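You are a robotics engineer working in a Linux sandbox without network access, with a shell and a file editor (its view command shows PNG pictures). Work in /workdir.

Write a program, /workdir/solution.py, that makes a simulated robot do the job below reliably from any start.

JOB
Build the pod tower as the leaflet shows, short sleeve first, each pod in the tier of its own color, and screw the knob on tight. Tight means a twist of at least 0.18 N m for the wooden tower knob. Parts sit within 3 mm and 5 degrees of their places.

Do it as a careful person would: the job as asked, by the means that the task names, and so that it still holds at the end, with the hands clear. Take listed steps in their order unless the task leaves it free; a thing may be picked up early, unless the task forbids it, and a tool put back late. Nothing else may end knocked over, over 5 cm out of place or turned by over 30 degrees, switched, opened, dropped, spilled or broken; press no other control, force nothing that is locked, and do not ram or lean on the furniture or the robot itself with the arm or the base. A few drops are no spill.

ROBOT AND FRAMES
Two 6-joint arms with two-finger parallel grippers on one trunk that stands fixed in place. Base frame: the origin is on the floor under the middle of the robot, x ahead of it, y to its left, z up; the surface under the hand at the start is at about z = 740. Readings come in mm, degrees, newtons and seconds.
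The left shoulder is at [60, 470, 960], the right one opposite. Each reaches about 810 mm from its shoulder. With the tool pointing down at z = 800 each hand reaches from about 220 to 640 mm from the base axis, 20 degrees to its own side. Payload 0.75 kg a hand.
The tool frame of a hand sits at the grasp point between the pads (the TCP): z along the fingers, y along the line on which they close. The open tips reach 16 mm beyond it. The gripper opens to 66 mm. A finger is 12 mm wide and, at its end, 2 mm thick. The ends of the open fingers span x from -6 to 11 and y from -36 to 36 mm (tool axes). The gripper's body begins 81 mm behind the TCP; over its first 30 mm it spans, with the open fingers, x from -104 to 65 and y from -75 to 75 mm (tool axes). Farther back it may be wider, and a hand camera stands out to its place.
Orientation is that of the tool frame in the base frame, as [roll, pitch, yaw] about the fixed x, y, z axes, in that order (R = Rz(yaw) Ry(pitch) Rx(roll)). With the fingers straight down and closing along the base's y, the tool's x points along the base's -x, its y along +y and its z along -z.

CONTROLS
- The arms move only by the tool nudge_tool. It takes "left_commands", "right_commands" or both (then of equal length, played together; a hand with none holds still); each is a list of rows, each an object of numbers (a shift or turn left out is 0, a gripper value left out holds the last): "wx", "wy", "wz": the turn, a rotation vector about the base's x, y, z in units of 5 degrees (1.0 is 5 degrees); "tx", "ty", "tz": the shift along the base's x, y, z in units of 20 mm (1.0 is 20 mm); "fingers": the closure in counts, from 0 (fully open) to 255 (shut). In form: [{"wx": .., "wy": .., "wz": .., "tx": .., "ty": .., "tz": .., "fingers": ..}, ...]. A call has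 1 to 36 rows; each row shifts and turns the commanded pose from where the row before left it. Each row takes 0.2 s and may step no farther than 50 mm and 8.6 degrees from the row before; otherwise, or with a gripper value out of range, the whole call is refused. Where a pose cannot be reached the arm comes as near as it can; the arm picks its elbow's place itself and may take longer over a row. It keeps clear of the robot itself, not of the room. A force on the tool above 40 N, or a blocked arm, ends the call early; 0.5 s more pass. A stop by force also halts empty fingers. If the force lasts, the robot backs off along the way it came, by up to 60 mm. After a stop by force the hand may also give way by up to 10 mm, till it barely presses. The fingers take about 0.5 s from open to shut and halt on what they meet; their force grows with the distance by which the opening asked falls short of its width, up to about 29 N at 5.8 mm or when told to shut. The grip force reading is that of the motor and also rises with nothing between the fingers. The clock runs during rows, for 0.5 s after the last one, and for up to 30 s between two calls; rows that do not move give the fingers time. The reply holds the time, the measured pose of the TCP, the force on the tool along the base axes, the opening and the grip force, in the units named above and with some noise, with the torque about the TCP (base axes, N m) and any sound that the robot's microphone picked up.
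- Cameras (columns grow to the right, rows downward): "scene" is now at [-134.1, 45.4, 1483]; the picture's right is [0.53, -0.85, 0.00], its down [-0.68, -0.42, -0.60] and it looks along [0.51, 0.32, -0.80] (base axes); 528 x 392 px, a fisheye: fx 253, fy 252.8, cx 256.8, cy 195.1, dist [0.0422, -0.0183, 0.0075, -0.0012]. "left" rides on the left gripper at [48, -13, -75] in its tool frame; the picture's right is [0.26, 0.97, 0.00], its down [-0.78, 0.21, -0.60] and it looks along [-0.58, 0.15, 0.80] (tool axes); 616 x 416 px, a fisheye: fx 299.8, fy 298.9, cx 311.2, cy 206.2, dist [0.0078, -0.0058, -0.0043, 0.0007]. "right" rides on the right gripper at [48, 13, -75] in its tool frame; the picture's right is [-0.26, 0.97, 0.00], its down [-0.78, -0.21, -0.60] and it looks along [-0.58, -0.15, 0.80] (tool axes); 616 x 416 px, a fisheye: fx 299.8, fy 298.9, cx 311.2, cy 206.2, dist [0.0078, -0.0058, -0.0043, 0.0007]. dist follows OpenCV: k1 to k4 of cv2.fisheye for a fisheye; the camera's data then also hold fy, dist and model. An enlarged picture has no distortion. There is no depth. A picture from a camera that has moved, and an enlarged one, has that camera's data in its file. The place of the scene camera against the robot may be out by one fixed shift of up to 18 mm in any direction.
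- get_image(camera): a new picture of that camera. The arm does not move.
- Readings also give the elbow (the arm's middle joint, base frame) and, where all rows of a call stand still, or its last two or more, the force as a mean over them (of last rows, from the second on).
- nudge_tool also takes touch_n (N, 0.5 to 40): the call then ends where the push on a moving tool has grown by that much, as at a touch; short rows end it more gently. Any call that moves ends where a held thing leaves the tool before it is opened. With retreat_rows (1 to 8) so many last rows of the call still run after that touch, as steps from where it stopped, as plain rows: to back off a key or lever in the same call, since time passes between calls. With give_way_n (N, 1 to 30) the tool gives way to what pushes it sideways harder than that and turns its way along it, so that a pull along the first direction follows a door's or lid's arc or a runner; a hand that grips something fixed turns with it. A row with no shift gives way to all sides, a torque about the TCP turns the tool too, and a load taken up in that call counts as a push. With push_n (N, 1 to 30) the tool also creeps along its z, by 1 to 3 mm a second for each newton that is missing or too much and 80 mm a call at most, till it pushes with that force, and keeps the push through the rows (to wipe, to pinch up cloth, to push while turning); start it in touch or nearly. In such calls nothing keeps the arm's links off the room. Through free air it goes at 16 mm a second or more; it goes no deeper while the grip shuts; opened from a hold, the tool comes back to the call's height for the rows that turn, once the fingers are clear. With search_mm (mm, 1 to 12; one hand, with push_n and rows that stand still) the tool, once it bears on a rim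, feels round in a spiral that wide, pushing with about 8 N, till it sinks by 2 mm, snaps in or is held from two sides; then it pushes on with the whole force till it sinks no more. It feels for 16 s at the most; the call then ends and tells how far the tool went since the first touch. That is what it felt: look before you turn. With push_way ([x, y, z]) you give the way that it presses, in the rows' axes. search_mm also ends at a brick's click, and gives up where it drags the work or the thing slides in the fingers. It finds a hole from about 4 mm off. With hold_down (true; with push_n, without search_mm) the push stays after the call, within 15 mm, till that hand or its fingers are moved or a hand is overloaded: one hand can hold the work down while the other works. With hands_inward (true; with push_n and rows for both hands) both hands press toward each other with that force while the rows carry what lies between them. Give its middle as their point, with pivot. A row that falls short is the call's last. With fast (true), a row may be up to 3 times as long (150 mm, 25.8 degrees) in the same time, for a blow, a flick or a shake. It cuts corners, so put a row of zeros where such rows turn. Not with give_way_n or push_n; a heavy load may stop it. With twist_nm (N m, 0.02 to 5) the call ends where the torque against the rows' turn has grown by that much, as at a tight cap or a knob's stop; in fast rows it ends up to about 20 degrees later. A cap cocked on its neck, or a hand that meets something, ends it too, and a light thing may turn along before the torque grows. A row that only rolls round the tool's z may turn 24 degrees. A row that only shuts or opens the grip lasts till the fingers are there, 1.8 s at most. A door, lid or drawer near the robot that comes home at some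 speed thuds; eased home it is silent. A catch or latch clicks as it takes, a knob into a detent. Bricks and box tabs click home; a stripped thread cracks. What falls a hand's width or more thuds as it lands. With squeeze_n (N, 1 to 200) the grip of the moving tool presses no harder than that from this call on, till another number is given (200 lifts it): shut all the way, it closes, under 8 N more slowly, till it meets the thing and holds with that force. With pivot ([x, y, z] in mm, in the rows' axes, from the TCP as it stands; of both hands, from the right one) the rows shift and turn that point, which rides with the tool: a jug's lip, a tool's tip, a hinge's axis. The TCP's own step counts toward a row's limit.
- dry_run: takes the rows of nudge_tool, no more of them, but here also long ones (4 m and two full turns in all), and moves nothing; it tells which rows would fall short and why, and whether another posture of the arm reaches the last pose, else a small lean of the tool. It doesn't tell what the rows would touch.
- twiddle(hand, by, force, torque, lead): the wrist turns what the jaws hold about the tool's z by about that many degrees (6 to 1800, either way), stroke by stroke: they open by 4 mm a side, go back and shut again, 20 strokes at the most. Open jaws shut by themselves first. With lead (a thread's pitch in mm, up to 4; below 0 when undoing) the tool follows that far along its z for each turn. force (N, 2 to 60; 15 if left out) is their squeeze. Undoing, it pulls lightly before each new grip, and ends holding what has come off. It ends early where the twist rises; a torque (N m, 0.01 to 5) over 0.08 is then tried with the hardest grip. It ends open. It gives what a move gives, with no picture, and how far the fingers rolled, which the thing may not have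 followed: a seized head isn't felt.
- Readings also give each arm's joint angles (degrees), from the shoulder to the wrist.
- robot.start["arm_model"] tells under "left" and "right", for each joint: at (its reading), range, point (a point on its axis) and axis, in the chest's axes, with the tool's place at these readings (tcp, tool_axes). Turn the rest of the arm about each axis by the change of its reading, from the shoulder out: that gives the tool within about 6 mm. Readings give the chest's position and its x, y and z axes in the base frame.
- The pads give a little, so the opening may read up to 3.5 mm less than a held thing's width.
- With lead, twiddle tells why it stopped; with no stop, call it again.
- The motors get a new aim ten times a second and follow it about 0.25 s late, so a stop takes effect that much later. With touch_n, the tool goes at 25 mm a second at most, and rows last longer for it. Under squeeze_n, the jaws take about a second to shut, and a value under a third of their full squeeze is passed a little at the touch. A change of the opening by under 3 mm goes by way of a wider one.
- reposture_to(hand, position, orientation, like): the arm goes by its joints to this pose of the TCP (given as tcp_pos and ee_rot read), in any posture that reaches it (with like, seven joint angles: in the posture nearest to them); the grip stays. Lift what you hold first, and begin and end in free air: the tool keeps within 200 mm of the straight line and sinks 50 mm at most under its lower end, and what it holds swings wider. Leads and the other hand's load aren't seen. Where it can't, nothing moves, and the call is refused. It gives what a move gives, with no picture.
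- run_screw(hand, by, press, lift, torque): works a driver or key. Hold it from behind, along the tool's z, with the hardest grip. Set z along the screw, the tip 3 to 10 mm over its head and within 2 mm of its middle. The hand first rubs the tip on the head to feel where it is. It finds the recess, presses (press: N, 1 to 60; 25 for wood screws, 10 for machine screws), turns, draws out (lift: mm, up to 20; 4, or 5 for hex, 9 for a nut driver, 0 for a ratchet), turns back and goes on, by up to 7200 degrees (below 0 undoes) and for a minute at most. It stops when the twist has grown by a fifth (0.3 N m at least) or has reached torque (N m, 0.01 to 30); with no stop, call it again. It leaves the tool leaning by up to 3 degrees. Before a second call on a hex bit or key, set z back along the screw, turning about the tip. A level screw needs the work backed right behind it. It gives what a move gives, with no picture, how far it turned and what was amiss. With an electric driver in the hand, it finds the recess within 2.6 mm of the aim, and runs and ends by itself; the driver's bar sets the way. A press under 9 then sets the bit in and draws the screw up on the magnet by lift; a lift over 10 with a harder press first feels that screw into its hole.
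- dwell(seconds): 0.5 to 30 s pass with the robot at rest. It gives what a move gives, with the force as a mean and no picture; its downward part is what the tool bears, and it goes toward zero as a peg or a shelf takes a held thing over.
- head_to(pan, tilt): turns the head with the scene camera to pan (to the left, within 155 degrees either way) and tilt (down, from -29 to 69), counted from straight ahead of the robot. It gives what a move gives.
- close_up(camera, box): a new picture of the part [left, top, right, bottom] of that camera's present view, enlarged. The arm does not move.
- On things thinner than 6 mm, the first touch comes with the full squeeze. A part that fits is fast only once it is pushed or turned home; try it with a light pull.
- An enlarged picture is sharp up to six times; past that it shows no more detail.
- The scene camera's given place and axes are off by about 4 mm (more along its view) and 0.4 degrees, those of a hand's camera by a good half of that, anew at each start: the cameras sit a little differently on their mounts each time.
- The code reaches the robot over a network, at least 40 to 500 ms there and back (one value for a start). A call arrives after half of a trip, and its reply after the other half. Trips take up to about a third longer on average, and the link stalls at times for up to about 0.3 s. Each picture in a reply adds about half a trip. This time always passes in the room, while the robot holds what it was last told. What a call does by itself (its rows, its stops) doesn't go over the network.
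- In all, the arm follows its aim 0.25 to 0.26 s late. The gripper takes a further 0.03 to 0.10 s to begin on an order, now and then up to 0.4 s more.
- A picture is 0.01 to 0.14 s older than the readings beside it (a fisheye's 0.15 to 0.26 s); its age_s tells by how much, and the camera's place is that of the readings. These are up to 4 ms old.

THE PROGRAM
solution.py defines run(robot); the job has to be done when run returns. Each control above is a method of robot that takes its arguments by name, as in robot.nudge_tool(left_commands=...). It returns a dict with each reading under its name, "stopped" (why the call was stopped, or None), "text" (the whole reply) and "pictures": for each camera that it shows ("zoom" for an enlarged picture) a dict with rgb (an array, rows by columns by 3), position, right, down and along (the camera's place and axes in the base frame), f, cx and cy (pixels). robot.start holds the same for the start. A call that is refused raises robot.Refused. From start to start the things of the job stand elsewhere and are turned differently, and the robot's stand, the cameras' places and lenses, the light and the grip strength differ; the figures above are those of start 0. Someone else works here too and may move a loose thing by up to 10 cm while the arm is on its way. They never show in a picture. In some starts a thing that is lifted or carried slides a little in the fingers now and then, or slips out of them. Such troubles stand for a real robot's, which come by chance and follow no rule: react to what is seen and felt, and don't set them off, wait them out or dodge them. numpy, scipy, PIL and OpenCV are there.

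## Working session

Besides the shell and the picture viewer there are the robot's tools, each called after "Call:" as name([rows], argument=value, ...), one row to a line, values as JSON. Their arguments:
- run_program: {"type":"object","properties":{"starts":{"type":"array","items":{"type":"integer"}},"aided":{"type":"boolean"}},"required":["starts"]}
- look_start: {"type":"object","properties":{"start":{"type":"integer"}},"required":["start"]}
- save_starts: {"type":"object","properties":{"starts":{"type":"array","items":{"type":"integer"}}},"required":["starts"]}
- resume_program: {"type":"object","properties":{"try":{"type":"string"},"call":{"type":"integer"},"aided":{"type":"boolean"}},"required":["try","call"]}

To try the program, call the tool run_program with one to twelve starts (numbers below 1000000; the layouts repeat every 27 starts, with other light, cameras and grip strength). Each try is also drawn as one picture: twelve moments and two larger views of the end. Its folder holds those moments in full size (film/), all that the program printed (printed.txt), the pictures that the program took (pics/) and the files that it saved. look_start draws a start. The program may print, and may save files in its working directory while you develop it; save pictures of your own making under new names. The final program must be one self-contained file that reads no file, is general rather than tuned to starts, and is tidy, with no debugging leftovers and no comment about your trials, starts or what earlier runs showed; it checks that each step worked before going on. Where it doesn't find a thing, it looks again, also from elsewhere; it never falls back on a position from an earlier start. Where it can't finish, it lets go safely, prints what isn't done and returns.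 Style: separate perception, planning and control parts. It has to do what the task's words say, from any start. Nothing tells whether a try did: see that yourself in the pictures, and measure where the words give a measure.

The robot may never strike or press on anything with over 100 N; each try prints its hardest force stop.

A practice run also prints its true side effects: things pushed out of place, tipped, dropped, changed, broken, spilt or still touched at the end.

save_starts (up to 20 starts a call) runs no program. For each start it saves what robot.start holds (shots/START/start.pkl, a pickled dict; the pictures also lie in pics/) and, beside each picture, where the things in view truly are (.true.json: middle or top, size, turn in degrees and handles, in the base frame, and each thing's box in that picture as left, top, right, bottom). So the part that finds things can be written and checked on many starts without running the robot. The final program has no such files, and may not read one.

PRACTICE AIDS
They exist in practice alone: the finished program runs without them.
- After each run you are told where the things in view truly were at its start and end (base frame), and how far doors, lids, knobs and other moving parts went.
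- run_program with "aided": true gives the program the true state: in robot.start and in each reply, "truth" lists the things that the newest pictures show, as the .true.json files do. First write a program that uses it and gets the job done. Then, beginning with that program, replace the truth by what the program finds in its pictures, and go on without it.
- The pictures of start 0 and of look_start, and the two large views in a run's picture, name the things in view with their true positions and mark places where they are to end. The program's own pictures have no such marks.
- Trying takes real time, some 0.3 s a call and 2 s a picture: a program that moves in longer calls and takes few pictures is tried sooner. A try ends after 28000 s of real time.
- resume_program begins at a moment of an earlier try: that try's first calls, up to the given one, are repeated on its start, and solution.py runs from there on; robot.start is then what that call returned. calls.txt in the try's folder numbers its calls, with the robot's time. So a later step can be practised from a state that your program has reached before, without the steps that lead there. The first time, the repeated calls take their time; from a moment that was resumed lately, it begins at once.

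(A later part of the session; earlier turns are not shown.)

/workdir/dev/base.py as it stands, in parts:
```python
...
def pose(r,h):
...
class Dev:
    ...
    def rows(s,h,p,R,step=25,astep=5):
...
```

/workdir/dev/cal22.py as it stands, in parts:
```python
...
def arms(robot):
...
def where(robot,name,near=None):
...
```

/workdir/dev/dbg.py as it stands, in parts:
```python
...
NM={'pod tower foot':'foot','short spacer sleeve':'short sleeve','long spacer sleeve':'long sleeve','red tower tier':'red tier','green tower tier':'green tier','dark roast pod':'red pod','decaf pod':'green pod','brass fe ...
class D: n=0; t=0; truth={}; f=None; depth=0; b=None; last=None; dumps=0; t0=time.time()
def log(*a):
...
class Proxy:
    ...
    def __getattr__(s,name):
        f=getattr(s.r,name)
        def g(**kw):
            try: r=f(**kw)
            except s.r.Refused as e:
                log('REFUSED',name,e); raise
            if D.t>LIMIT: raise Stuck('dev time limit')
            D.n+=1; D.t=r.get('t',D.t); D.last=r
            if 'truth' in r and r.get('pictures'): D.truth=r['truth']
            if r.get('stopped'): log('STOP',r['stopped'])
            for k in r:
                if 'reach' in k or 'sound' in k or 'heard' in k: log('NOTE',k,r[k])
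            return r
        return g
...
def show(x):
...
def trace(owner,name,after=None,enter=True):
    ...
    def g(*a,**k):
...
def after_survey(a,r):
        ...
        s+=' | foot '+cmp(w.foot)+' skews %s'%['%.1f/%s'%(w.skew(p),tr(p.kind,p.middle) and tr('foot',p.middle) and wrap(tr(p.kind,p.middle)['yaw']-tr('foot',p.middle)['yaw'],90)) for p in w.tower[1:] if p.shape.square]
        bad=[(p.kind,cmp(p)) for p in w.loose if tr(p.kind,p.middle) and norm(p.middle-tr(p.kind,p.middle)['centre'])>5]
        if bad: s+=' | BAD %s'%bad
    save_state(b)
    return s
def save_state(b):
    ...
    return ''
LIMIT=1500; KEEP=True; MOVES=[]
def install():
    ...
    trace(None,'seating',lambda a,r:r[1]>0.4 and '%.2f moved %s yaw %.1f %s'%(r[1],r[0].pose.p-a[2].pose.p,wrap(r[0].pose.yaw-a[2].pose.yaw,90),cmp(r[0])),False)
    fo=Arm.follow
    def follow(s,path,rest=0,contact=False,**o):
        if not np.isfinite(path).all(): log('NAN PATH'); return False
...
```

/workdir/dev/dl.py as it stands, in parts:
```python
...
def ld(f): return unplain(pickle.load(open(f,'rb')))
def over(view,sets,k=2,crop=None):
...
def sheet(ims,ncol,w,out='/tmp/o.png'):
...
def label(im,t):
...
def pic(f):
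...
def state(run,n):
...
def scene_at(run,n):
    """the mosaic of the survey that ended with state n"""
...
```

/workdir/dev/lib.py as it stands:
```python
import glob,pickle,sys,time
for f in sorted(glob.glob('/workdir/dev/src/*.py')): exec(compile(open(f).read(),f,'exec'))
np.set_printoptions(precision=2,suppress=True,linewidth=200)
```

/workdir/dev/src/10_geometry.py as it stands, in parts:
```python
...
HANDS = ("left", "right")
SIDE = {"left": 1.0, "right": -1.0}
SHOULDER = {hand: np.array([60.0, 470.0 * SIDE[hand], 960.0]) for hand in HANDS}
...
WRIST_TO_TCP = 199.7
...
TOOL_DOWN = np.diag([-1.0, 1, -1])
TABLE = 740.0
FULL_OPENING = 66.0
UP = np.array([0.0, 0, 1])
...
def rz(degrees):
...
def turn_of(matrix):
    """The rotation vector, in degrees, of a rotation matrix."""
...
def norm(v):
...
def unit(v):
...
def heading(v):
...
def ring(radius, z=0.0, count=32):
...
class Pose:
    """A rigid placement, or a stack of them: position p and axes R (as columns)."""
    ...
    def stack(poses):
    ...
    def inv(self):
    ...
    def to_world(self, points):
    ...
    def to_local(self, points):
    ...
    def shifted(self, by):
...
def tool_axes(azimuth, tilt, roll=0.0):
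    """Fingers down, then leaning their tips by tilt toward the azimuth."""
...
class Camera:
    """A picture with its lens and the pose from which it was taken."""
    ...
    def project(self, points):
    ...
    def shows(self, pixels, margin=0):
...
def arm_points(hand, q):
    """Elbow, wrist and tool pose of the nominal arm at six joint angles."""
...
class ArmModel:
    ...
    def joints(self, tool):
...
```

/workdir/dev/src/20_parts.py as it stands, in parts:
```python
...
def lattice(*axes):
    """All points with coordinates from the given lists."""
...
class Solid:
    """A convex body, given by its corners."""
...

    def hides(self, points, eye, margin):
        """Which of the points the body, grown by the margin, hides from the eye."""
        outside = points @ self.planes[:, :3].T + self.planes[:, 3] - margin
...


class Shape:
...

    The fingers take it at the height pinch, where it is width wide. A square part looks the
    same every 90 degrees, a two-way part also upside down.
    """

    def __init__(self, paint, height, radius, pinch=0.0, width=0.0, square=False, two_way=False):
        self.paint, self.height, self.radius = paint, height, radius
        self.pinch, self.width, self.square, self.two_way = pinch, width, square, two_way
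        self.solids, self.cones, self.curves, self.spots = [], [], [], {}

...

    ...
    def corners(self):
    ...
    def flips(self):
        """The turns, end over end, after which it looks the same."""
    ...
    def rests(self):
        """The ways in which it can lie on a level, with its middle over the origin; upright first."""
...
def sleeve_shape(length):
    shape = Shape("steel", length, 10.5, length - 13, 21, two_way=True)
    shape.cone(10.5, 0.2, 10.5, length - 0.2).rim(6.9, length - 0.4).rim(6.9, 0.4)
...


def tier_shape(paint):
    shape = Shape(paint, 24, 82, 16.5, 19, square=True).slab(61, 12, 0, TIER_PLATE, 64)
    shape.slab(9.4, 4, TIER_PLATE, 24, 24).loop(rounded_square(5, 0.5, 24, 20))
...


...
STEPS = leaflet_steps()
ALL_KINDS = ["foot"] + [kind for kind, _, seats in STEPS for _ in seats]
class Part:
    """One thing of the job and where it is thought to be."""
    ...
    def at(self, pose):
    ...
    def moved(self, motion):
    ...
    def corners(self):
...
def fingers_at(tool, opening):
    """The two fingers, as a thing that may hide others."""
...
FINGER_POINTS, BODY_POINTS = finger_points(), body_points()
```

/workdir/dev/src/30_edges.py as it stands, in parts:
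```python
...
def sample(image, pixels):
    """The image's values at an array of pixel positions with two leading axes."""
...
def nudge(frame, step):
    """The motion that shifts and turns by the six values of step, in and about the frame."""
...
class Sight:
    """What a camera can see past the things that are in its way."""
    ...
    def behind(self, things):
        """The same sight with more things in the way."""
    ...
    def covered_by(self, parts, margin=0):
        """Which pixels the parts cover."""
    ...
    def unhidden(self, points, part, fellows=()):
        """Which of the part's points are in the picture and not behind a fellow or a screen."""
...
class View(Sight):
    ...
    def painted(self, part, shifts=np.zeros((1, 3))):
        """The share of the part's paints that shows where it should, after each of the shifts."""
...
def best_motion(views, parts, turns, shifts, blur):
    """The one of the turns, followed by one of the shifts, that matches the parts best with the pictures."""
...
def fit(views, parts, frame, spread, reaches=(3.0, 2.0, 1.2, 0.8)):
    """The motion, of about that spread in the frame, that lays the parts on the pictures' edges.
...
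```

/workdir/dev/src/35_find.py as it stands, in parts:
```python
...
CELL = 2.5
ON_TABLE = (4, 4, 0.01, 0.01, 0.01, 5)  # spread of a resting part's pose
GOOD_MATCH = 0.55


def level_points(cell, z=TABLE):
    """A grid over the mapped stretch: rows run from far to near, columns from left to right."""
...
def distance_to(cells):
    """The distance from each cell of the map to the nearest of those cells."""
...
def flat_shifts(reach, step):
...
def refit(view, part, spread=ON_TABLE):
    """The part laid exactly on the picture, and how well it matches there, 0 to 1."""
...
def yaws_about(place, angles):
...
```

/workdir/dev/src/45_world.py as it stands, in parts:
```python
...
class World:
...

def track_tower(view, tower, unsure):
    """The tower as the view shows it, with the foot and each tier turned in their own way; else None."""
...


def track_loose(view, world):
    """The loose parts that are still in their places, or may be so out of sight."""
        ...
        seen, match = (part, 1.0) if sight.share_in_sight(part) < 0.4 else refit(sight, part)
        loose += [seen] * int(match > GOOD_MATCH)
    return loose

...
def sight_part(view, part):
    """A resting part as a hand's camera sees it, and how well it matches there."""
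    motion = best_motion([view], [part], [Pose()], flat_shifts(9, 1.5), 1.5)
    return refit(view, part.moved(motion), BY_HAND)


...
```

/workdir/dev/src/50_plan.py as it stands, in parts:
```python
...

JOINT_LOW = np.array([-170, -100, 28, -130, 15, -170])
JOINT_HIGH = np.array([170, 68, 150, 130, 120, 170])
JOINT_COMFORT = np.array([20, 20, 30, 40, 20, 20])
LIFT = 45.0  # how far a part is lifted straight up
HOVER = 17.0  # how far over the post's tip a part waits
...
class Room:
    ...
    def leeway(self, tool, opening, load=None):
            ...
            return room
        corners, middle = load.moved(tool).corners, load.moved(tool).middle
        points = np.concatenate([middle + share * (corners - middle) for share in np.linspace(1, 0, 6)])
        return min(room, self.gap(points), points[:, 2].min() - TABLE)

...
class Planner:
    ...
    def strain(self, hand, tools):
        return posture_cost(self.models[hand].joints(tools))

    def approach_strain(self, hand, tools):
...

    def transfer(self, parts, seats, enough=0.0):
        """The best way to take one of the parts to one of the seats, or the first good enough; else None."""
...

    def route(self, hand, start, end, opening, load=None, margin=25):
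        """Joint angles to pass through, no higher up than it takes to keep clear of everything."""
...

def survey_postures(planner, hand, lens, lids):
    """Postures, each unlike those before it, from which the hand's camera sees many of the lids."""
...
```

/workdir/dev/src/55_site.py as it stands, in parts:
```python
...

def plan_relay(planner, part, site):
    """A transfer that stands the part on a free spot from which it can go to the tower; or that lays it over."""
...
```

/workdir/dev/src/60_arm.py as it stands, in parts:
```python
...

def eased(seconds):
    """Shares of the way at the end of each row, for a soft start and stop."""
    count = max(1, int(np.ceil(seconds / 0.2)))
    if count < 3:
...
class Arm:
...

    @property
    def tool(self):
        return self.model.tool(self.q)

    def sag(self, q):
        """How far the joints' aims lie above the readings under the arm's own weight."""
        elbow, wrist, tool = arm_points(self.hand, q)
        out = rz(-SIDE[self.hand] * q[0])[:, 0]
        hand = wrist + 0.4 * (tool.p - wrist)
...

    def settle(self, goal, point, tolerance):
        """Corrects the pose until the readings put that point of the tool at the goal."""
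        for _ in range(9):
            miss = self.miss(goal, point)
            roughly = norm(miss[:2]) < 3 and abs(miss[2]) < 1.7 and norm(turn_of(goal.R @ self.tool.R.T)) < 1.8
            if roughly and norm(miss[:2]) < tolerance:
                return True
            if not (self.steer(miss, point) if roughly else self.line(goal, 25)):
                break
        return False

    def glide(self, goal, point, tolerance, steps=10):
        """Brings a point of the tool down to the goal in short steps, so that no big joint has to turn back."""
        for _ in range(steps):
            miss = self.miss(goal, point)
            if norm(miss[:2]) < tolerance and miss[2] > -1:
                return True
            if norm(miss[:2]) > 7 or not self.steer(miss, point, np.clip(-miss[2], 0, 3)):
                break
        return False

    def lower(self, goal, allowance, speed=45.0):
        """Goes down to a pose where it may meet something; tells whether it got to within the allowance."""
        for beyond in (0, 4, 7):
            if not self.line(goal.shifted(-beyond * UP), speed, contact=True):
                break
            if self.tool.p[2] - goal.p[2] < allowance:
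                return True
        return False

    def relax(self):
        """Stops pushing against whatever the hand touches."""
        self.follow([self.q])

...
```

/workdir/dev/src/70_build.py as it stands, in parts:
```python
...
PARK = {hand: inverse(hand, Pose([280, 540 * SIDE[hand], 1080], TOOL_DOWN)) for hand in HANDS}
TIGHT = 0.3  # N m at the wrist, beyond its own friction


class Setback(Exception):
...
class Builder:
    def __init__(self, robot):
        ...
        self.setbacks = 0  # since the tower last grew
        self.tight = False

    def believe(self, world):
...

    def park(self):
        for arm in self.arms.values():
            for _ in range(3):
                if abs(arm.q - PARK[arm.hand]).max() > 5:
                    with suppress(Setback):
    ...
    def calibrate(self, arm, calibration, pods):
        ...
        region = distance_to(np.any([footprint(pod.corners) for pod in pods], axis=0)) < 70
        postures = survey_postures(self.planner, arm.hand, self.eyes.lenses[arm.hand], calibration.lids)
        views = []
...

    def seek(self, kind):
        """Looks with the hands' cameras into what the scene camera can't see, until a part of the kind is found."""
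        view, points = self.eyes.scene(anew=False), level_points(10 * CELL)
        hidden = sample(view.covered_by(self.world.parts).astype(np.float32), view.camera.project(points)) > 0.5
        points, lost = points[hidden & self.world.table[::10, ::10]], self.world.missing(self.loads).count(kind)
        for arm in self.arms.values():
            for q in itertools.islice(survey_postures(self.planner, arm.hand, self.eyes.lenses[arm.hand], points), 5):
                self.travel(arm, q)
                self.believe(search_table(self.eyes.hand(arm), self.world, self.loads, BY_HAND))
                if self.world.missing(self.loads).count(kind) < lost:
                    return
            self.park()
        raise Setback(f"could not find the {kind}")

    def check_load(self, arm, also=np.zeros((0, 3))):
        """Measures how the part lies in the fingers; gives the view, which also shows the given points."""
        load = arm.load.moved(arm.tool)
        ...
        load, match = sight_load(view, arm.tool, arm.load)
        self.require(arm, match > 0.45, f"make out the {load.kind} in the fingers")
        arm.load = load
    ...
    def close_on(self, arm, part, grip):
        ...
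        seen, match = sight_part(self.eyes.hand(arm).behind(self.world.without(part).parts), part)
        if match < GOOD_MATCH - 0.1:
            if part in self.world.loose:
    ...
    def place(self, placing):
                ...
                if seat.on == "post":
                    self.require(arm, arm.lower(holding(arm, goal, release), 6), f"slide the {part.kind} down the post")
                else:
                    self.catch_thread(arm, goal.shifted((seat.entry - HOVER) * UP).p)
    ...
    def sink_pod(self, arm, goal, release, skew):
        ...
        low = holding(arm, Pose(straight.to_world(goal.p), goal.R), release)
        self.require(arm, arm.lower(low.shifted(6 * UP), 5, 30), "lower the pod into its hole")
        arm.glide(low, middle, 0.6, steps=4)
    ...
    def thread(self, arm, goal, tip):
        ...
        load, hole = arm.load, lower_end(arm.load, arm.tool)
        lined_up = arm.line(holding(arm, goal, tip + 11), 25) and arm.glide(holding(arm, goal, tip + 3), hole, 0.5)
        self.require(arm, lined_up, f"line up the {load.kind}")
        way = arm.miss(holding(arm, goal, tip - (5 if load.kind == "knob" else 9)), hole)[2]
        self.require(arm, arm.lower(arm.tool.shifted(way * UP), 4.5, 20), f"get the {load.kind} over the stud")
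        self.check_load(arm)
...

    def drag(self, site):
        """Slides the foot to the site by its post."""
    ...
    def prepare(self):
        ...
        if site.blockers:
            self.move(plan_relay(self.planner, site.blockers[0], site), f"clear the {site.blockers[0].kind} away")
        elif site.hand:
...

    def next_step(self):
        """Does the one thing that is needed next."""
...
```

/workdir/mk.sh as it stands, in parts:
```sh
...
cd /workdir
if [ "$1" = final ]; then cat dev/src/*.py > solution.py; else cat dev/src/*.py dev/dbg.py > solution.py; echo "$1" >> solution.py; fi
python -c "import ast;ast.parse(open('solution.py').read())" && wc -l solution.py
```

```bash
cd /workdir && grep -h -B2 -A1 "settle  => False" runs/025_start*/log.txt | cut -c1-150; grep -h -B1 "could not line up" runs/025_start*/log.txt | grep glide | cut -c1-100; sed -n '/could not catch/,+0p;/^ 44[0-9] /p' runs/025_start5/log.txt | cut -c1-170; cat > /tmp/a.py <<'E'
exec(open('/workdir/dev/dl.py').read())
M=pickle.load(open('runs/025_start3/moves.pkl','rb'))
for mv in M:
    if mv[0]==83:
        n,h,q0,path,aim,slack,q,contact,load,rest,r,F,T=mv
        for qq in (q0,q,path[-1]):
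            e,w,t=arm_points(h,qq); b=t.to_world(BODY_POINTS); print(qq,'elbow',e,'wrist',w,'tcp',t.p,'tilt %.0f'%(180-t.lean),'body min x',b[b[:,0].argmin()])
ims=[]
a,r,t=ld('runs/025_start4/part_0193.pkl'); v,p=a
ims.append(label(over(v,[([r[0]],(255,255,0))],3,40),'match %.2f painted %.2f'%(r[1],v.painted(r[0])[0])))
for n in (439,442):
    v=scene_at('025_start4',n); st=state('025_start4',n)
    ims.append(label(over(v,[(st['world'].tower,(255,255,0))],3,30),str(n)))
sheet(ims,3,600)
E
python /tmp/a.py
```

```text
 166   430 pick T(red pod@[ 355.5 -333.   740. ] tilt30 cost1.0 Pl(right tier [381.9  19.7 759. ] rel6))
 169   444   sight_part red pod@[ 355.5 -333.   740. ] => 0.75 moved [0.1 0.3 0.4] err [0.6 2.3 0.4] 
 179   456   settle  => False miss [ 0.3 -0.6 -0.2] 
 182   461   SETBACK could not grip the red pod
--
 604  1336     stroke  => True twist 0.03 q5 -160 z 927.7 
 609  1351     sight_part knob@[416.   56.2 897.6] => 0.85 moved [-0.1 -0.  -1.1] err [-2.1  1.2 -0.5] 
 618  1364     settle  => False miss [-0.1  0.1 -2.9] 
 625  1375   seating  => 0.76 moved [ 0.2 -0.3  0.3] yaw 0.0 err [-1.8  0.9 -0.7] 
 107   236   glide  => False miss [-0.2 -0.  -2.2] 
 122   303   glide  => False miss [ 0.3 -0.9 -3.7] 
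 113   324   glide  => False miss [ 0.3  0.5 -2.1] 
 493  1075   glide  => False miss [ 0.9 -0.7 -2.5] 
 295   555   glide  => False miss [ 0.3  0.4 -1.1] 
 442   977   sight_part green pod@[ 311.2 -220.6  740. ] => 0.89 moved [-0.1 -0.2  0.1] err [-2.9  1.1  0.1] 
 444   981   settle  => True miss [-0.3  0.1  0.4] 
 445   983   fingers  => 44.0 
 446   985 place Pl(right tier [463.2  63.6 837. ] rel6)
 449   996   sight_load  => 0.87 moved [-3.   0.4 -6.5] turned [ 0.1 -1.8 -0.1] err [-4.2  1.3  1. ] lean 1.8/2 
 449   996   sight_tower  => 0.90 tip moved [-1.7  0.3  1.5] yaw 0.5 err [-4.1  1.7  1.5] yaw 0.3 
 527  1141     SETBACK could not catch the thread with the knob
[-17.9 -24.9 110.7   0.2  93.7 -17.7] elbow [  -8.6  447.8 1257.2] wrist [ 276.1  539.8 1279.1] tcp [ 277.8  539.5 1079.4] tilt 1 body min x [ 209.8  565.5 1188.8]
[ 82.6  30.  107.1 -47.6  58.9 130.5] elbow [  85.8  270.2 1190.2] wrist [111.9  67.4 970.7] tcp [235.5  97.5 816.7] tilt 40 body min x [ 57.8  85.5 976.5]
[ 84.8  30.8 107.  -48.3  59.2 133.1] elbow [  78.6  266.1 1187.2] wrist [ 96.9  65.3 965.1] tcp [222.9  92.8 812.6] tilt 40 body min x [ 42.8  83.9 970. ]
```

View /tmp/o.png

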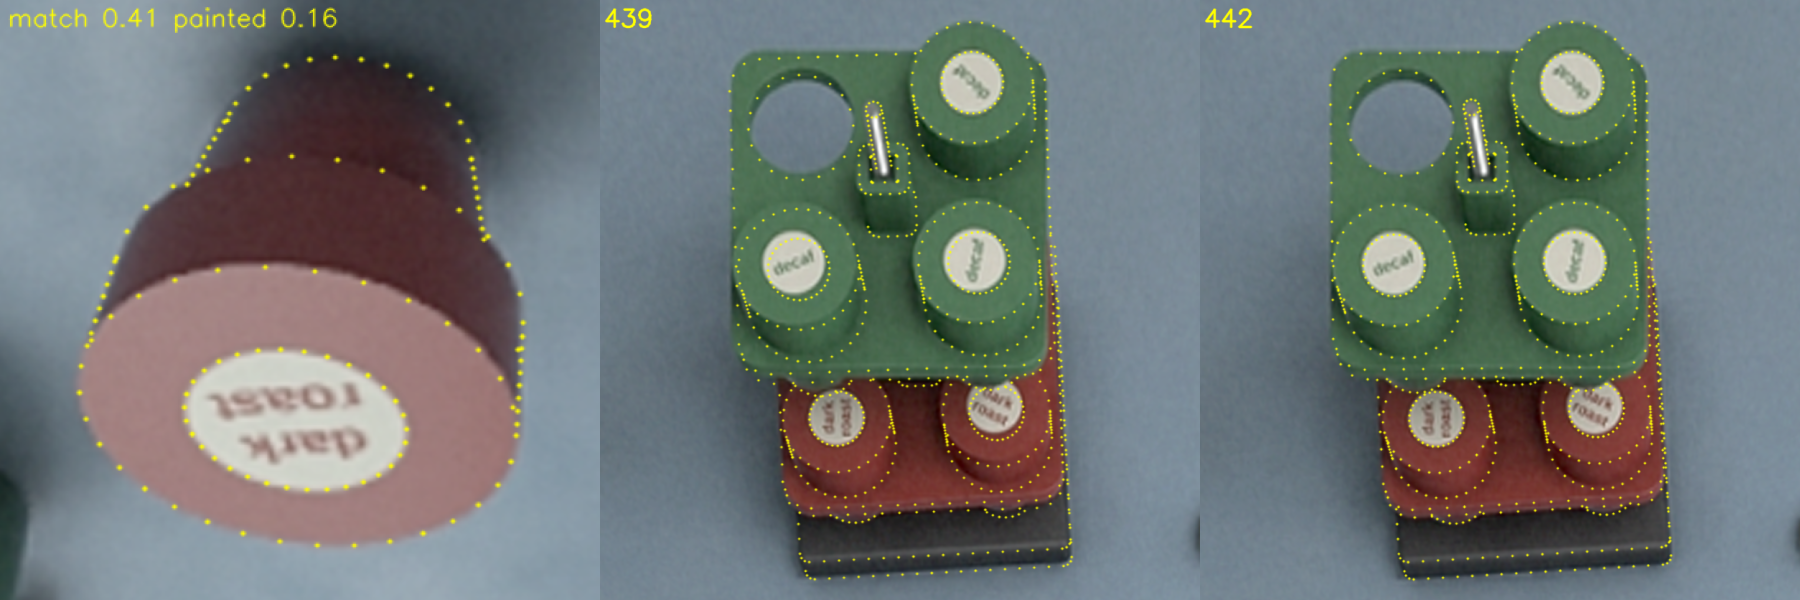

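```bash
cd /workdir && cp -r dev/src /tmp/src_025 && python - <<'E'
import re
def sub(f,a,b,cnt=1):
    p='/workdir/dev/src/'+f; s=open(p).read()
    assert s.count(a)>=1,(f,a)
    open(p,'w').write(s.replace(a,b) if cnt==0 else s.replace(a,b,cnt))
def block(f,start,end,new):
    p='/workdir/dev/src/'+f; s=open(p).read()
    i=s.index(start); j=len(s) if end is None else s.index(end,i)
    open(p,'w').write(s[:i]+new+s[j:])

# ---- parts
sub('20_parts.py','''    The fingers take it at the height pinch, where it is width wide. A square part looks the
    same every 90 degrees, a two-way part also upside down.
    """

    def __init__(self, paint, height, radius, pinch=0.0, width=0.0, square=False, two_way=False):
        self.paint, self.height, self.radius = paint, height, radius
''','''    The fingers take it at the height pinch, where it is width wide; aim tells how exactly it has to
    meet the stud. A square part looks the same every 90 degrees, a two-way part also upside down.
    """

    def __init__(self, paint, height, radius, pinch=0.0, width=0.0, aim=0.5, square=False, two_way=False):
        self.paint, self.height, self.radius, self.aim = paint, height, radius, aim
''')
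sub('20_parts.py','length - 13, 21, two_way=True','length - 13, 21, aim=1.2, two_way=True')
sub('20_parts.py','82, 16.5, 19, square=True','82, 16.5, 19, aim=0.6, square=True')
sub('20_parts.py','''    def hides(self, points, eye, margin):
        return np.any([solid''','''    @property
    def cloud(self):
        """Points all through the body."""
        outline, middle = np.concatenate([points[::2] for points, _ in self.curves]), self.height / 2 * UP
        return np.concatenate([outline * [share, share, 1] for share in (1, 0.7, 0.4, 0.1)] + [[middle]])

    def hides(self, points, eye, margin):
        return np.any([solid''')

# ---- world
block('45_world.py','def track_tower(','def track_loose(','''def turned_layers(view, parts):
    """The tower's parts, with the foot and each tier turned about the post as the view shows them."""
    for bearer in [part for part in parts if part.shape.square]:
        layer = layer_of(bearer, parts)
        sight = view.behind(part for part in parts if part not in layer)
        motion = best_motion([sight], layer, yaws_about(bearer.pose.p, range(-8, 9)), flat_shifts(1, 1), 1.0)
        finer = fit([sight], [part.moved(motion) for part in layer], bearer.pose, (1, 1, 0.3, 1, 1, 2), (1.5, 1.2, 0.8))[0]
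        spin = nudge(Pose(bearer.pose.p), [0, 0, 0, 0, 0, (finer @ motion).yaw])
        parts = [part.moved(spin) if part in layer else part for part in parts]
    return parts


def track_tower(view, tower, unsure):
    """The tower as the view shows it, or None."""
    base = tower[0].pose
    for (reach, step, angles), extra in itertools.product(((6, 2, [0]), (130, 5, range(-45, 46, 6))),
                                                          [list(unsure)] * bool(unsure) + [[]]):
        parts = tower + extra
        motion = best_motion([view], parts, yaws_about(base.p, angles), flat_shifts(reach, step), 0.6 * step)
        finer, share = fit([view], [part.moved(motion) for part in parts], Pose(motion.to_world(base.p)), ON_TABLE)
        if share > GOOD_MATCH - 0.1:
            parts = turned_layers(view, [part.moved(finer @ motion) for part in parts])
            finer, share = fit([view], parts, parts[0].pose, (2, 2, 0.01, 0.01, 0.01, 0.01), (1.2, 0.8))
            if share > GOOD_MATCH:
                return [part.moved(finer) for part in parts[:len(tower)]]
    return None


''')
sub('45_world.py','loose += [seen] * int(match > GOOD_MATCH)','loose += [seen] * int(match > FAIR_MATCH)')
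sub('35_find.py','GOOD_MATCH = 0.55\n','GOOD_MATCH, FAIR_MATCH = 0.55, 0.45  # enough to find a part, and to know it again\n')
sub('45_world.py','if share > GOOD_MATCH - 0.1:','if share > FAIR_MATCH:')
sub('45_world.py','''    motion = best_motion([view], [part], [Pose()], flat_shifts(9, 1.5), 1.5)
    return refit(view, part.moved(motion), BY_HAND)
''','''    part = part.moved(best_motion([view], [part], [Pose()], flat_shifts(9, 1.5), 1.5))
    motion, share = fit([view], [part], Pose(part.middle), BY_HAND)
    return part.moved(motion), share * min(1.0, 0.7 + view.painted(part.moved(motion))[0])
''')

# ---- plan
sub('50_plan.py','''JOINT_LOW = np.array([-170, -100, 28, -130, 15, -170])
JOINT_HIGH = np.array([170, 68, 150, 130, 120, 170])
JOINT_COMFORT = np.array([20, 20, 30, 40, 20, 20])
''','''JOINT_LOW = np.array([-170, -100, 28, -130, 9, -170])
JOINT_HIGH = np.array([170, 69.5, 150, 130, 120, 170])
JOINT_COMFORT = np.array([20, 20, 30, 40, 28, 20])
TRUNK = 175.0  # how near the wrist may come to the robot's axis
''')
sub('50_plan.py','''        corners, middle = load.moved(tool).corners, load.moved(tool).middle
        points = np.concatenate([middle + share * (corners - middle) for share in np.linspace(1, 0, 6)])
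''','''        points = load.moved(tool).pose.to_world(load.shape.cloud)
''')
sub('50_plan.py','''        return posture_cost(self.models[hand].joints(tools))
''','''        spare = norm((tools.p - WRIST_TO_TCP * tools.R[..., 2])[..., :2]) - TRUNK
        return posture_cost(self.models[hand].joints(tools)) + np.where(spare > 0, np.maximum(1 - spare / 60, 0) ** 2, np.inf)
''')
block('50_plan.py','    def transfer(self','    def route(','''    def grips(self, parts, tilts):
        """For each part, hand and tilt: the least costs of its grips, the hand, the part and the tool's poses."""
        for part, hand, tilt in itertools.product(parts, HANDS, tilts):
            for flip in part.shape.flips() if abs(tilt) <= 90 or not part.shape.two_way else []:
                tools = grips_at(part.at(part.pose @ flip), tilt)
                if len(tools.p):
                    bounds = self.approach_strain(hand, tools) + 0.3 * self.strain(hand, tools.shifted(LIFT * UP))
                    bounds += 1.5 * (tools.R[:, 2, 2] + 1) + 0.5 * (tilt < 0) + self.whim * self.dice.random(len(bounds))
                    yield bounds, hand, part, tools

    def transfer(self, parts, seats, enough=0.0):
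        """The best way to take one of the parts to one of the seats, or the first good enough; else None."""
        best, limit = None, np.inf
        for tilts in [[0]] if seats[0].on == "thread" else (range(-170, 181, 10), range(-175, 180, 10)):
            for bounds, hand, part, tools in sorted(self.grips(parts, tilts), key=lambda option: option[0].min()):
                index, cost = cheapest(bounds, lambda i: self.approach_crowding(part, tools[i]), limit)
                if index is not None:
                    grip = part.pose.inv() @ tools[index]
                    placing = self.placing(hand, part.shape, grip, seats, limit - cost)
                    if placing:
                        limit = cost + placing.cost
                        best = Transfer(limit, part, grip, placing)
                if limit < enough:
                    return best
            if limit < 2.5:
                break
        return best

    def peeks(self, hand, hover, load, lens):
        """Two poses near the hover from which the hand's camera sees the stud past its load, from different sides."""
        tip, mount, width = self.world.tip, self.models[hand].mount, load.shape.width
        stud = np.concatenate([ring(5, z, 6) for z in (0, -6, -12)]) + tip
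        tools = Pose.stack([hover.shifted(shift) for rise in (12, -28) for out in (35, 60, 90, 120) for shift in ring(out, rise, 12)])
        sight = Sight(lens.at(mount), [fingers_at(Pose(), width), load])
        costs = self.strain(hand, tools) / 4 + norm(tools.p - hover.p) / 100
        for index in range(len(costs)):
            points, foot = tools[index].to_local(stud), self.world.foot.moved(tools[index].inv())
            costs[index] += 4 * np.mean(~sight.unhidden(points, foot) | ~lens.shows(sight.camera.project(points), 30))
        ways, poses = unit((tools @ mount).p - tip), []
        for _ in range(2):
            index, _ = cheapest(costs, lambda i: 0 if self.room.leeway(tools[i], width, load) > 15 else np.inf, 3.5)
            if index is not None:
                poses.append(tools[index])
                costs += 3.5 * np.maximum(0, 1 - norm(ways - ways[index]) / 0.55)
        return poses

''')
block('50_plan.py','def survey_postures(',None,'''def lookouts(planner, hand, lens, points, bearings):
    """Easy postures with the arm at those bearings, the camera's places, and which of the points it shows from each."""
    model, options = planner.models[hand], []
    for bearing, out, height, tilt, twist, roll in lattice(bearings, (340, 450, 560), (120, 200, 290), (0, 20, 40),
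                                                           (-35, 0, 35), (-130, -60, 0, 60, 130)):
        place = SHOULDER[hand] * [1, 1, 0] + out * rz(bearing)[:, 0] + (TABLE + height) * UP
        tool = Pose(place, tool_axes(bearing + twist, tilt, roll))
        if place[0] > 250 and planner.strain(hand, tool) < 0.6:
            camera = lens.at(tool @ model.mount)
            pixels = camera.project(points)
            plain = (pixels[:, 1] < 0.55 * camera.size[1]) | (abs(pixels[:, 0] - camera.centre[0]) < 0.13 * camera.size[0])
            seen = camera.shows(pixels, 45) & plain & (norm(points - camera.pose.p) < 480)
            options.append((model.joints(tool), camera.pose.p, seen))
    return (np.array(column) for column in zip(*options))


def varied_lookouts(planner, hand, lens, lids):
    """Postures, each unlike those before it, from which the hand's camera sees many of the lids."""
    postures, _, seen = lookouts(planner, hand, lens, lids, heading(lids.mean(0) - SHOULDER[hand]) + np.array([-25, 0, 25]))
    scaled, counts = postures / [15, 12, 18, 22, 18, 70], seen.sum(1)
    novelty = np.where(counts >= 3, 3.0, 0.0)
    while novelty.max() > 0:
        index = (novelty * np.sqrt(counts)).argmax()
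        novelty[index] = 0
        if planner.room.leeway(planner.models[hand].tool(postures[index]), FULL_OPENING) > 50:
            novelty = np.minimum(np.where(novelty == 3.0, 9.0, novelty), norm(scaled - scaled[index]))
            yield postures[index]


def searching_lookouts(planner, lenses, points, odds):
    """Hands and postures, each showing most of the points, weighted by their odds, that those before it left out."""
    options = [(hand, *option) for hand in HANDS
               for option in zip(*lookouts(planner, hand, lenses[hand], points, -SIDE[hand] * np.arange(-10, 80, 20)))]
    worth = np.array([seen / np.maximum(norm(points - eye), 260) ** 2 for _, _, eye, seen in options])
    if planner.world.tower:
        tower = Solid(np.concatenate([part.corners for part in planner.world.tower]))
        for row, (_, _, eye, seen) in zip(worth, options):
            row[seen] *= ~tower.hides(points[seen], eye, -3)
    while (worth @ odds).max() > 0:
        index = (worth @ odds).argmax()
        hand, q, _, _ = options[index]
        if planner.room.leeway(planner.models[hand].tool(q), FULL_OPENING) > 35:
            odds = np.where(worth[index] > 0, 0.15 * odds, odds)
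            yield hand, q
        worth[index] = 0
''')

# ---- site
block('55_site.py','def plan_relay(',None,'''def plan_laying(planner, part, spots):
    """A transfer that lays a fallen part on its side in such a way that it can be stood up from there."""
    cleared = planner.given(planner.world.without(part))
    for spot, rest in itertools.product(spots, [rest for rest in part.shape.rests() if 5 < rest.lean < 175]):
        shoulder = SHOULDER[HANDS[spans(spot).argmin()]]
        for seat in sorted(table_seats(spot, rest), key=lambda s: s.pose.R[:, 2] @ (spot - shoulder))[:5]:
            plan = planner.transfer([part], [seat], 1.0)
            if plan and cleared.transfer([part.at(seat.pose)], table_seats(spot, Pose()), 4):
                return plan
    return None


def plan_relay(planner, part, site, anywhere=False):
    """A transfer that stands the part on a free spot from which it can go to the tower, or brings it nearer to that."""
    cleared = planner.given(planner.world.without(part))
    spots, stopgap = list(itertools.islice(free_spots(planner.world, part, site), 40)), None
    for spot in spots if part.pose.lean < 150 else []:
        plan = planner.transfer([part], table_seats(spot, Pose()), 1.0)
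        if plan and ready(cleared, part.at(plan.placing.goal), site):
            return plan
        stopgap = stopgap or plan
    if part.pose.lean > 5:
        return stopgap or plan_laying(planner, part, spots[:12])
    return stopgap if anywhere else None


def plan_setting_down(planner, hand, load, site):
    """A placing that puts a held part on a free spot: upright, or else as it hangs in the fingers."""
    hanging = Pose(R=TOOL_DOWN @ load.pose.R)
    hanging = hanging.shifted(-load.at(hanging).middle * [1, 1, 0] - load.at(hanging).corners[:, 2].min() * UP)
    for rest in (Pose(), hanging):
        for spot in free_spots(planner.world, load.at(Pose(site.pose.p)), site):
            seats = [replace(seat, slide=6 if rest is not hanging else 25) for seat in table_seats(spot, rest)]
            placing = planner.placing(hand, load.shape, load.pose.inv(), seats)
            if placing:
                return placing
    return None
''')

# ---- arm
block('60_arm.py','    def settle(','    def relax(','''    def settle(self, goal, point, tolerance):
        """Corrects the pose until the readings put that point of the tool at the goal, or at least near it."""
        for _ in range(9):
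            miss, crooked = self.miss(goal, point), norm(turn_of(goal.R @ self.tool.R.T))
            roughly = norm(miss[:2]) < 3 and abs(miss[2]) < 1.7 and crooked < 1.8
            if roughly and norm(miss[:2]) < tolerance:
                return True
            if not (self.steer(miss, point) if roughly else self.line(goal, 25)):
                return False
        miss, crooked = self.miss(goal, point), norm(turn_of(goal.R @ self.tool.R.T))
        return norm(miss[:2]) < 2 * tolerance and abs(miss[2]) < 3.2 and crooked < 4

    def glide(self, goal, point, tolerance, steps=10):
        """Brings a point of the tool down to the goal in short steps, so that no big joint has to turn back."""
        for step in range(steps + 1):
            miss = self.miss(goal, point)
            if norm(miss[:2]) < tolerance * (1 + step / steps) and miss[2] > -1:
                return True
            if step == steps or norm(miss[:2]) > 7 or not self.steer(miss, point, np.clip(-miss[2], 0, 3)):
                break
        return False

    def lower(self, goal, allowance):
        """Goes down gently to a pose, or till it meets something; tells whether it got to within the allowance."""
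        for beyond in (0, 4, 7):
            free = self.line(goal.shifted(-beyond * UP), 25, contact=True, touch_n=TOUCH)
            if self.tool.p[2] - goal.p[2] < allowance:
                return True
            if not free:
                break
        return False

''')
sub('60_arm.py','''

def eased(''','''
TOUCH = 12.0  # N


def eased(''')

# ---- build
B='70_build.py'
sub(B,'survey_postures(self.planner, arm.hand, self.eyes.lenses[arm.hand], calibration.lids)','varied_lookouts(self.planner, arm.hand, self.eyes.lenses[arm.hand], calibration.lids)')
block(B,'    def seek(','    def check_load(','''    def seek(self, kind):
        """Searches with the hands' cameras, first where the scene camera can't see or saw something strange."""
        view, points = self.eyes.scene(anew=False), level_points(10 * CELL)
        hidden = sample(view.covered_by(self.world.parts).astype(np.float32), view.camera.project(points)) > 0.5
        odds = 0.05 + hidden + (distance_to(self.world.clutter > 0) < 20)[::10, ::10]
        table = self.world.table[::10, ::10]
        for hand, q in itertools.islice(searching_lookouts(self.planner, self.eyes.lenses, points[table], odds[table]), 10):
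            self.park(but=hand)
            self.travel(self.arms[hand], q)
            world = search_table(self.eyes.hand(self.arms[hand]), self.world, self.loads, BY_HAND)
            if world.missing().count(kind) < self.world.missing().count(kind):
                self.believe(world)
                return self.park()
        raise Setback(f"could not find the {kind}")

''')
sub(B,'''    def park(self):
        for arm in self.arms.values():
            for _ in range(3):
                if abs(''','''    def park(self, but=None):
        for arm in self.arms.values():
            for _ in range(3):
                if arm.hand != but and abs(''')
sub(B,'match > 0.45','match > FAIR_MATCH',0)
sub(B,'match < GOOD_MATCH - 0.1','match < FAIR_MATCH',0)
sub(B,'''                    self.require(arm, arm.lower(holding(arm, goal, release), 6), f"slide the {part.kind} down the post")
''','''                    self.slide_down(arm, holding(arm, goal, release))
''')
sub(B,'arm.lower(low.shifted(6 * UP), 5, 30)','arm.lower(low.shifted(6 * UP), 5)')
sub(B,'arm.glide(holding(arm, goal, tip + 3), hole, 0.5)','arm.glide(holding(arm, goal, tip + 3), hole, load.shape.aim)')
sub(B,'arm.lower(arm.tool.shifted(way * UP), 4.5, 20)','arm.lower(arm.tool.shifted(way * UP), 4.5)')
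sub(B,'''    def drag(self, site):''','''    def slide_down(self, arm, low):
        """Takes a threaded part down the post, easing it back and a little aside where it binds."""
        for aside in [np.zeros(3), *ring(1.0, count=4)]:
            if arm.lower(low.shifted(aside), 6):
                return
            self.require(arm, arm.line(arm.tool.shifted(5 * UP), 25, contact=True), f"free the {arm.load.kind}")
        self.require(arm, False, f"slide the {arm.load.kind} down the post")

    def drag(self, site):''')
sub(B,'plan_relay(self.planner, site.blockers[0], site), f"clear','plan_relay(self.planner, site.blockers[0], site, True), f"clear')
block(B,'    def next_step(',None,'''    def straighten(self, tier):
        """Takes a pod out of a tier that is turned against the foot, and draws the tier straight by putting it back."""
        self.straightenings += 1
        worlds = [replace(self.world.without(pod), loose=[pod, *self.world.loose]) for pod in layer_of(tier, self.world.tower)[1:]]
        plans = [(self.planner.given(world).transfer(world.loose[:1], tower_seats(world)), world) for world in worlds]
        plan, world = min(plans, key=lambda option: option[0].cost if option[0] else np.inf)
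        if plan:
            self.believe(world)
            self.move(plan, f"straighten the {tier.kind}")

    def fetch(self, kind):
        """Brings a part of the kind to the tower, or at least a step nearer to it."""
        if all(part.kind != kind for part in self.world.loose):
            self.seek(kind)
        parts = [part for part in self.world.loose if part.kind == kind]
        relays = (plan_relay(self.planner, part, present_site(self.world), anywhere)
                  for anywhere in (False, True) for part in parts)
        self.move(self.planner.transfer(parts, tower_seats(self.world)) or next(filter(None, relays), None), f"move the {kind}")

    def next_step(self):
        """Does the one thing that is needed next."""
        world = self.world
        if not world.tower:
            return self.seek("foot")
        kind, _ = world.open_seats()
        for arm in self.arms.values():
            if arm.load:
                return self.unload(arm, arm.load.kind == kind and self.site is None and self.setbacks % 3)
        if kind is None:
            return self.resume_knob()
        if len(world.tower) == 1 and self.prepare():
            return None
        top = world.tower[-1]
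        if top.kind.endswith("pod") and kind != top.kind and self.straightenings < 4:
            tier = layer_of(top, world.tower)[0]
            if abs(world.skew(tier)) > MOST_SKEW:
                return self.straighten(tier)
        return self.fetch(kind)

    def build(self):
        self.set_up()
        for _ in range(80):
            if self.tight and len(self.world.tower) == len(ALL_KINDS):
                return
            try:
                self.next_step()
            except Setback as setback:
                print(f"Setback: {setback}.")
                self.setbacks += 1
                if self.setbacks > 7:
                    raise Stuck(str(setback)) from setback
            self.survey()
        raise Stuck("too many steps were needed")

    def give_up(self):
        """Puts down whatever is held and withdraws; gives the steps that aren't done."""
        if self.world is None:
            return ["all"]
        for arm in self.arms.values():
            for _ in range(3):
                with suppress(Setback, Stuck):
                    if arm.load:
                        self.unload(arm, False)
            if arm.load:
                above = arm.tool
                arm.lower(above.shifted((TABLE - arm.load.moved(above).corners[:, 2].min()) * UP), 2)
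                self.let_go(arm, arm.load.shape, above)
        self.park()
        placed = Counter(part.kind for part in self.world.tower)
        return [kind for kind, _, seats in STEPS if placed[kind] < len(seats)] + ["tightening the knob"] * (not self.tight)


def run(robot):
    builder = Builder(robot)
    try:
        builder.build()
        print("The tower is built and the knob is tight.")
    except (Stuck, robot.Refused) as reason:
        print(f"Stopped: {reason}. Not done: {', '.join(builder.give_up())}.")
''')
sub(B,'''        self.tight = False
''','''        self.straightenings = 0
        self.tight = False
''')
sub(B,'''beyond its own friction
''','''beyond its own friction
MOST_SKEW = 2.5  # how far a full tier may be turned against the foot
''')
E
./mk.sh && cat > dev/v10.py <<'E'
# offline checks: peeks at the failed places, relays for fallen and far parts
exec(open('/workdir/dev/dl.py').read())
lens={h:Camera(pic('/workdir/start0/pics/000_%s.png'%h)) for h in HANDS}
for run,n in (('025_start6',149),('025_start4',319),('025_start4',100),('025_start4',70),('025_start4',270)):
    st=state(run,n); w=st['world']; pl=Planner(w,st['models']); kind=w.open_seats()[0]
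    t=time.time(); p=pl.transfer([x for x in w.loose if x.kind==kind],tower_seats(w)); t1=time.time()
    load=Part(kind,p.grip.inv()); hover=p.placing.goal.shifted(p.placing.seat.entry*UP)@p.grip
    pk=pl.given(w.without(p.part)).peeks(p.placing.hand,hover,load,lens[p.placing.hand])
    print(run,show(p),'%.1fs'%(t1-t),[x.p-hover.p for x in pk],'%.1fs'%(time.time()-t1))
for run,n,kind in (('025_start6',286,'red pod'),('025_start4',439,'green pod'),('025_start4',439,'knob')):
    st=state(run,n); w=st['world']
    if kind=='knob': w=w.ahead('knob',w.foot.pose)
    for i in range(4):
        pl=Planner(w,st['models']); part=[p for p in w.loose if p.kind==kind][-1]; t=time.time()
        p=pl.transfer([part],tower_seats(w)) or plan_relay(pl,part,present_site(w))
        print(run,p and show(p),p and 'lean %.0f place tilt %.0f'%(p.placing.goal.lean,180-(p.placing.goal@p.grip).lean),'%.1fs'%(time.time()-t))
        if not p or p.placing.seat.on!='table': break
        w=replace(w.without(part),loose=w.without(part).loose+[Part(kind,p.placing.seat.pose)])
for n0,n in ((404,439),(416,439),(439,442),(379,404)):
    w=state('025_start4',n0)['world']; v=scene_at('025_start4',n); t=time.time()
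    tw=track_tower(v.behind(w.loose),w.tower,[]); w=replace(w,tower=tw); print(n0,n,[round(w.skew(p),1) for p in tw if p.shape.square],tw[0].pose.yaw,'%.1fs'%(time.time()-t))
st=state('025_start4',439); w=st['world']; pl=Planner(w,st['models']); v=scene_at('025_start4',439); points=level_points(10*CELL)
hidden = sample(v.covered_by(w.parts).astype(np.float32), v.camera.project(points)) > 0.5
odds = 0.05 + hidden + (distance_to(w.clutter > 0) < 20)[::10, ::10]; table=w.table[::10,::10]; t=time.time()
for hand,q in itertools.islice(searching_lookouts(pl,lens,points[table],odds[table]),10): print(hand,show(pl.models[hand].tool(q)),'%.1fs'%(time.time()-t))
E
python dev/v10.py
```

```text
2341 solution.py
025_start6 T(red tier@[677.7 218.1 740. ] tilt40 cost1.7 Pl(left post [457.5 141.7 782. ] rel10)) 0.0s [array([ 45. , -77.9, -28. ]), array([  0.,  90., -28.])] 0.1s
025_start4 T(green tier@[ 548.1 -303.2  740. ] tilt40 cost1.2 Pl(right post [408.8  94.4 860. ] rel0)) 0.1s [array([-90.,   0., -28.]), array([   0., -120.,  -28.])] 0.1s
025_start4 T(red tier@[592.9 210.  740. ] tilt20 cost1.8 Pl(left post [408.   94.3 782. ] rel40)) 0.1s [array([-77.9, -45. , -28. ]), array([ 90.,   0., -28.])] 0.1s
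025_start4 T(short sleeve@[ 409. -116.  740.] tilt40 cost1.8 Pl(right post [407.5  94.1 754. ] rel40)) 0.3s [array([  0., -35.,  12.]), array([-52.,  30.,  12.])] 0.1s
025_start4 T(long sleeve@[311.1  11.5 740. ] tilt0 cost0.1 Pl(left post [408.8  94.3 806. ] rel0)) 0.1s [array([-35.,   0.,  12.]), array([ 60.,   0., -28.])] 0.1s
025_start6 T(red pod@[689.5 -80.5 740. ] tilt50 cost4.5 Pl(right tier [420.  170.7 759. ] rel6)) lean 0 place tilt 50 0.1s
025_start4 T(green pod@[ 404.  -209.1  784. ] tilt50 cost2.1 Pl(right table [ 339.1 -109.   762.8] rel0)) lean 90 place tilt 40 1.7s
025_start4 T(green pod@[ 339.1 -109.   762.8] tilt40 cost3.8 Pl(right tier [440.3 128.5 837. ] rel3)) lean 0 place tilt 50 0.3s
025_start4 T(knob@[423.3 257.4 750.4] tilt22 cost0.8 Pl(left table [380. 240. 740.] rel0)) lean 0 place tilt 50 1.8s
025_start4 T(knob@[380. 240. 740.] tilt0 cost0.4 Pl(left thread [407.6  93.3 896. ] rel0)) lean 0 place tilt 0 0.0s
404 439 [np.float64(0.0), np.float64(0.4), np.float64(-2.8)] 3.5519191750205072 0.9s
416 439 [np.float64(0.0), np.float64(0.4), np.float64(-2.8)] 3.530045256878738 0.9s
439 442 [np.float64(0.0), np.float64(0.8), np.float64(-2.6)] 3.305116640398297 1.0s
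379 404 [np.float64(0.0), np.float64(0.6), np.float64(2.5)] 3.4442190213103463 0.9s
right P[ 394.8 -411.   860. ] t20 2.1s
left P[545. 190. 860.] t20 2.1s
right P[ 545. -190.  860.] t20 2.1s
right P[ 611.5 -567.2  860. ] t40 2.1s
left P[278.5 209.5 860. ] t0 2.1s
right P[ 394.8 -411.   860. ] t0 2.1s
right P[ 278.5 -209.5  860. ] t0 2.1s
left P[503.2 548.1 860. ] t40 2.1s
right P[ 611.5 -372.8  860. ] t20 2.1s
left P[545. 190. 860.] t0 2.1s
```

```bash
cd /workdir && python - <<'E'
p='dev/dbg.py'; s=open(p).read()
s=s.replace('''        def g(**kw):
            try: r=f(**kw)
''','''        def g(**kw):
            drop=False
            if name=='nudge_tool' and D.fumble is not None and D.b:
                key=[k for k in kw if k.endswith('_commands')][0]; rows=kw[key]; arm=D.b.arms[key[:-9]]
                if arm.load and len(rows)>6 and len(kw)==1:
                    if D.fumble<len(rows):
                        k=D.fumble; rows=[dict(x) for x in rows[:k+2]]; rows[k]['fingers']=float(max(0,255*(1-(arm.load.shape.width+22)/66)))
                        kw={key:rows+[{'tx':0.}]*3+[{'fingers':255.}]}; drop=True; D.fumble=None
                    else: D.fumble-=len(rows)
            try: r=f(**kw)
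''')
s=s.replace('''            if r.get('stopped'): log''','''            if drop: r['stopped']='FUMBLE at %s'%np.array(r[arm.hand+'_tcp_pos'])
            if r.get('stopped'): log''')
s=s.replace("class D: n=0;","class D: fumble=None; fumbles=0; n=0;")
s=s.replace('''    fo=Arm.follow
''','''    pk=Builder.pick
    def pick(s,plan):
        D.fumble=None; pk(s,plan)
        rng=np.random.default_rng(int(abs(s.arms['left'].q[0])*1e4+D.n))
        if rng.random()<FUMBLE.get(plan.part.kind.split()[-1],0) and plan.part.pose.lean<5 and D.fumbles<MAXF: D.fumble=int(rng.integers(2,32)); D.fumbles+=1
    Builder.pick=pick
    for n in ('plan_relay','plan_setting_down'): trace(None,n,lambda a,r:show(r),False)
    trace(Builder,'straighten')
    fo=Arm.follow
''')
s=s.replace("LIMIT=1500;","FUMBLE={}; MAXF=5; LIMIT=2200;")
s=s.replace("if bad: s+=' | BAD %s'%bad","if bad: s+=' | BAD %s'%bad\n        for k in set(w.missing(b.loads)): s+=' | TRUE %s %s'%(k,[(t['centre'],t.get('tilt')) for t in D.truth if NM.get(t['name'])==k and all(norm(p.middle-t['centre'])>12 for p in w.parts if p.kind==k)])\n        s+=''.join(' | FALLEN %s lean %.0f'%(show(p),p.pose.lean) for p in w.loose if p.pose.lean>5)")
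s=s.replace("['centre'])>5]","['centre'])>10]")
open(p,'w').write(s)
E
./mk.sh
```

```text
2360 solution.py
```

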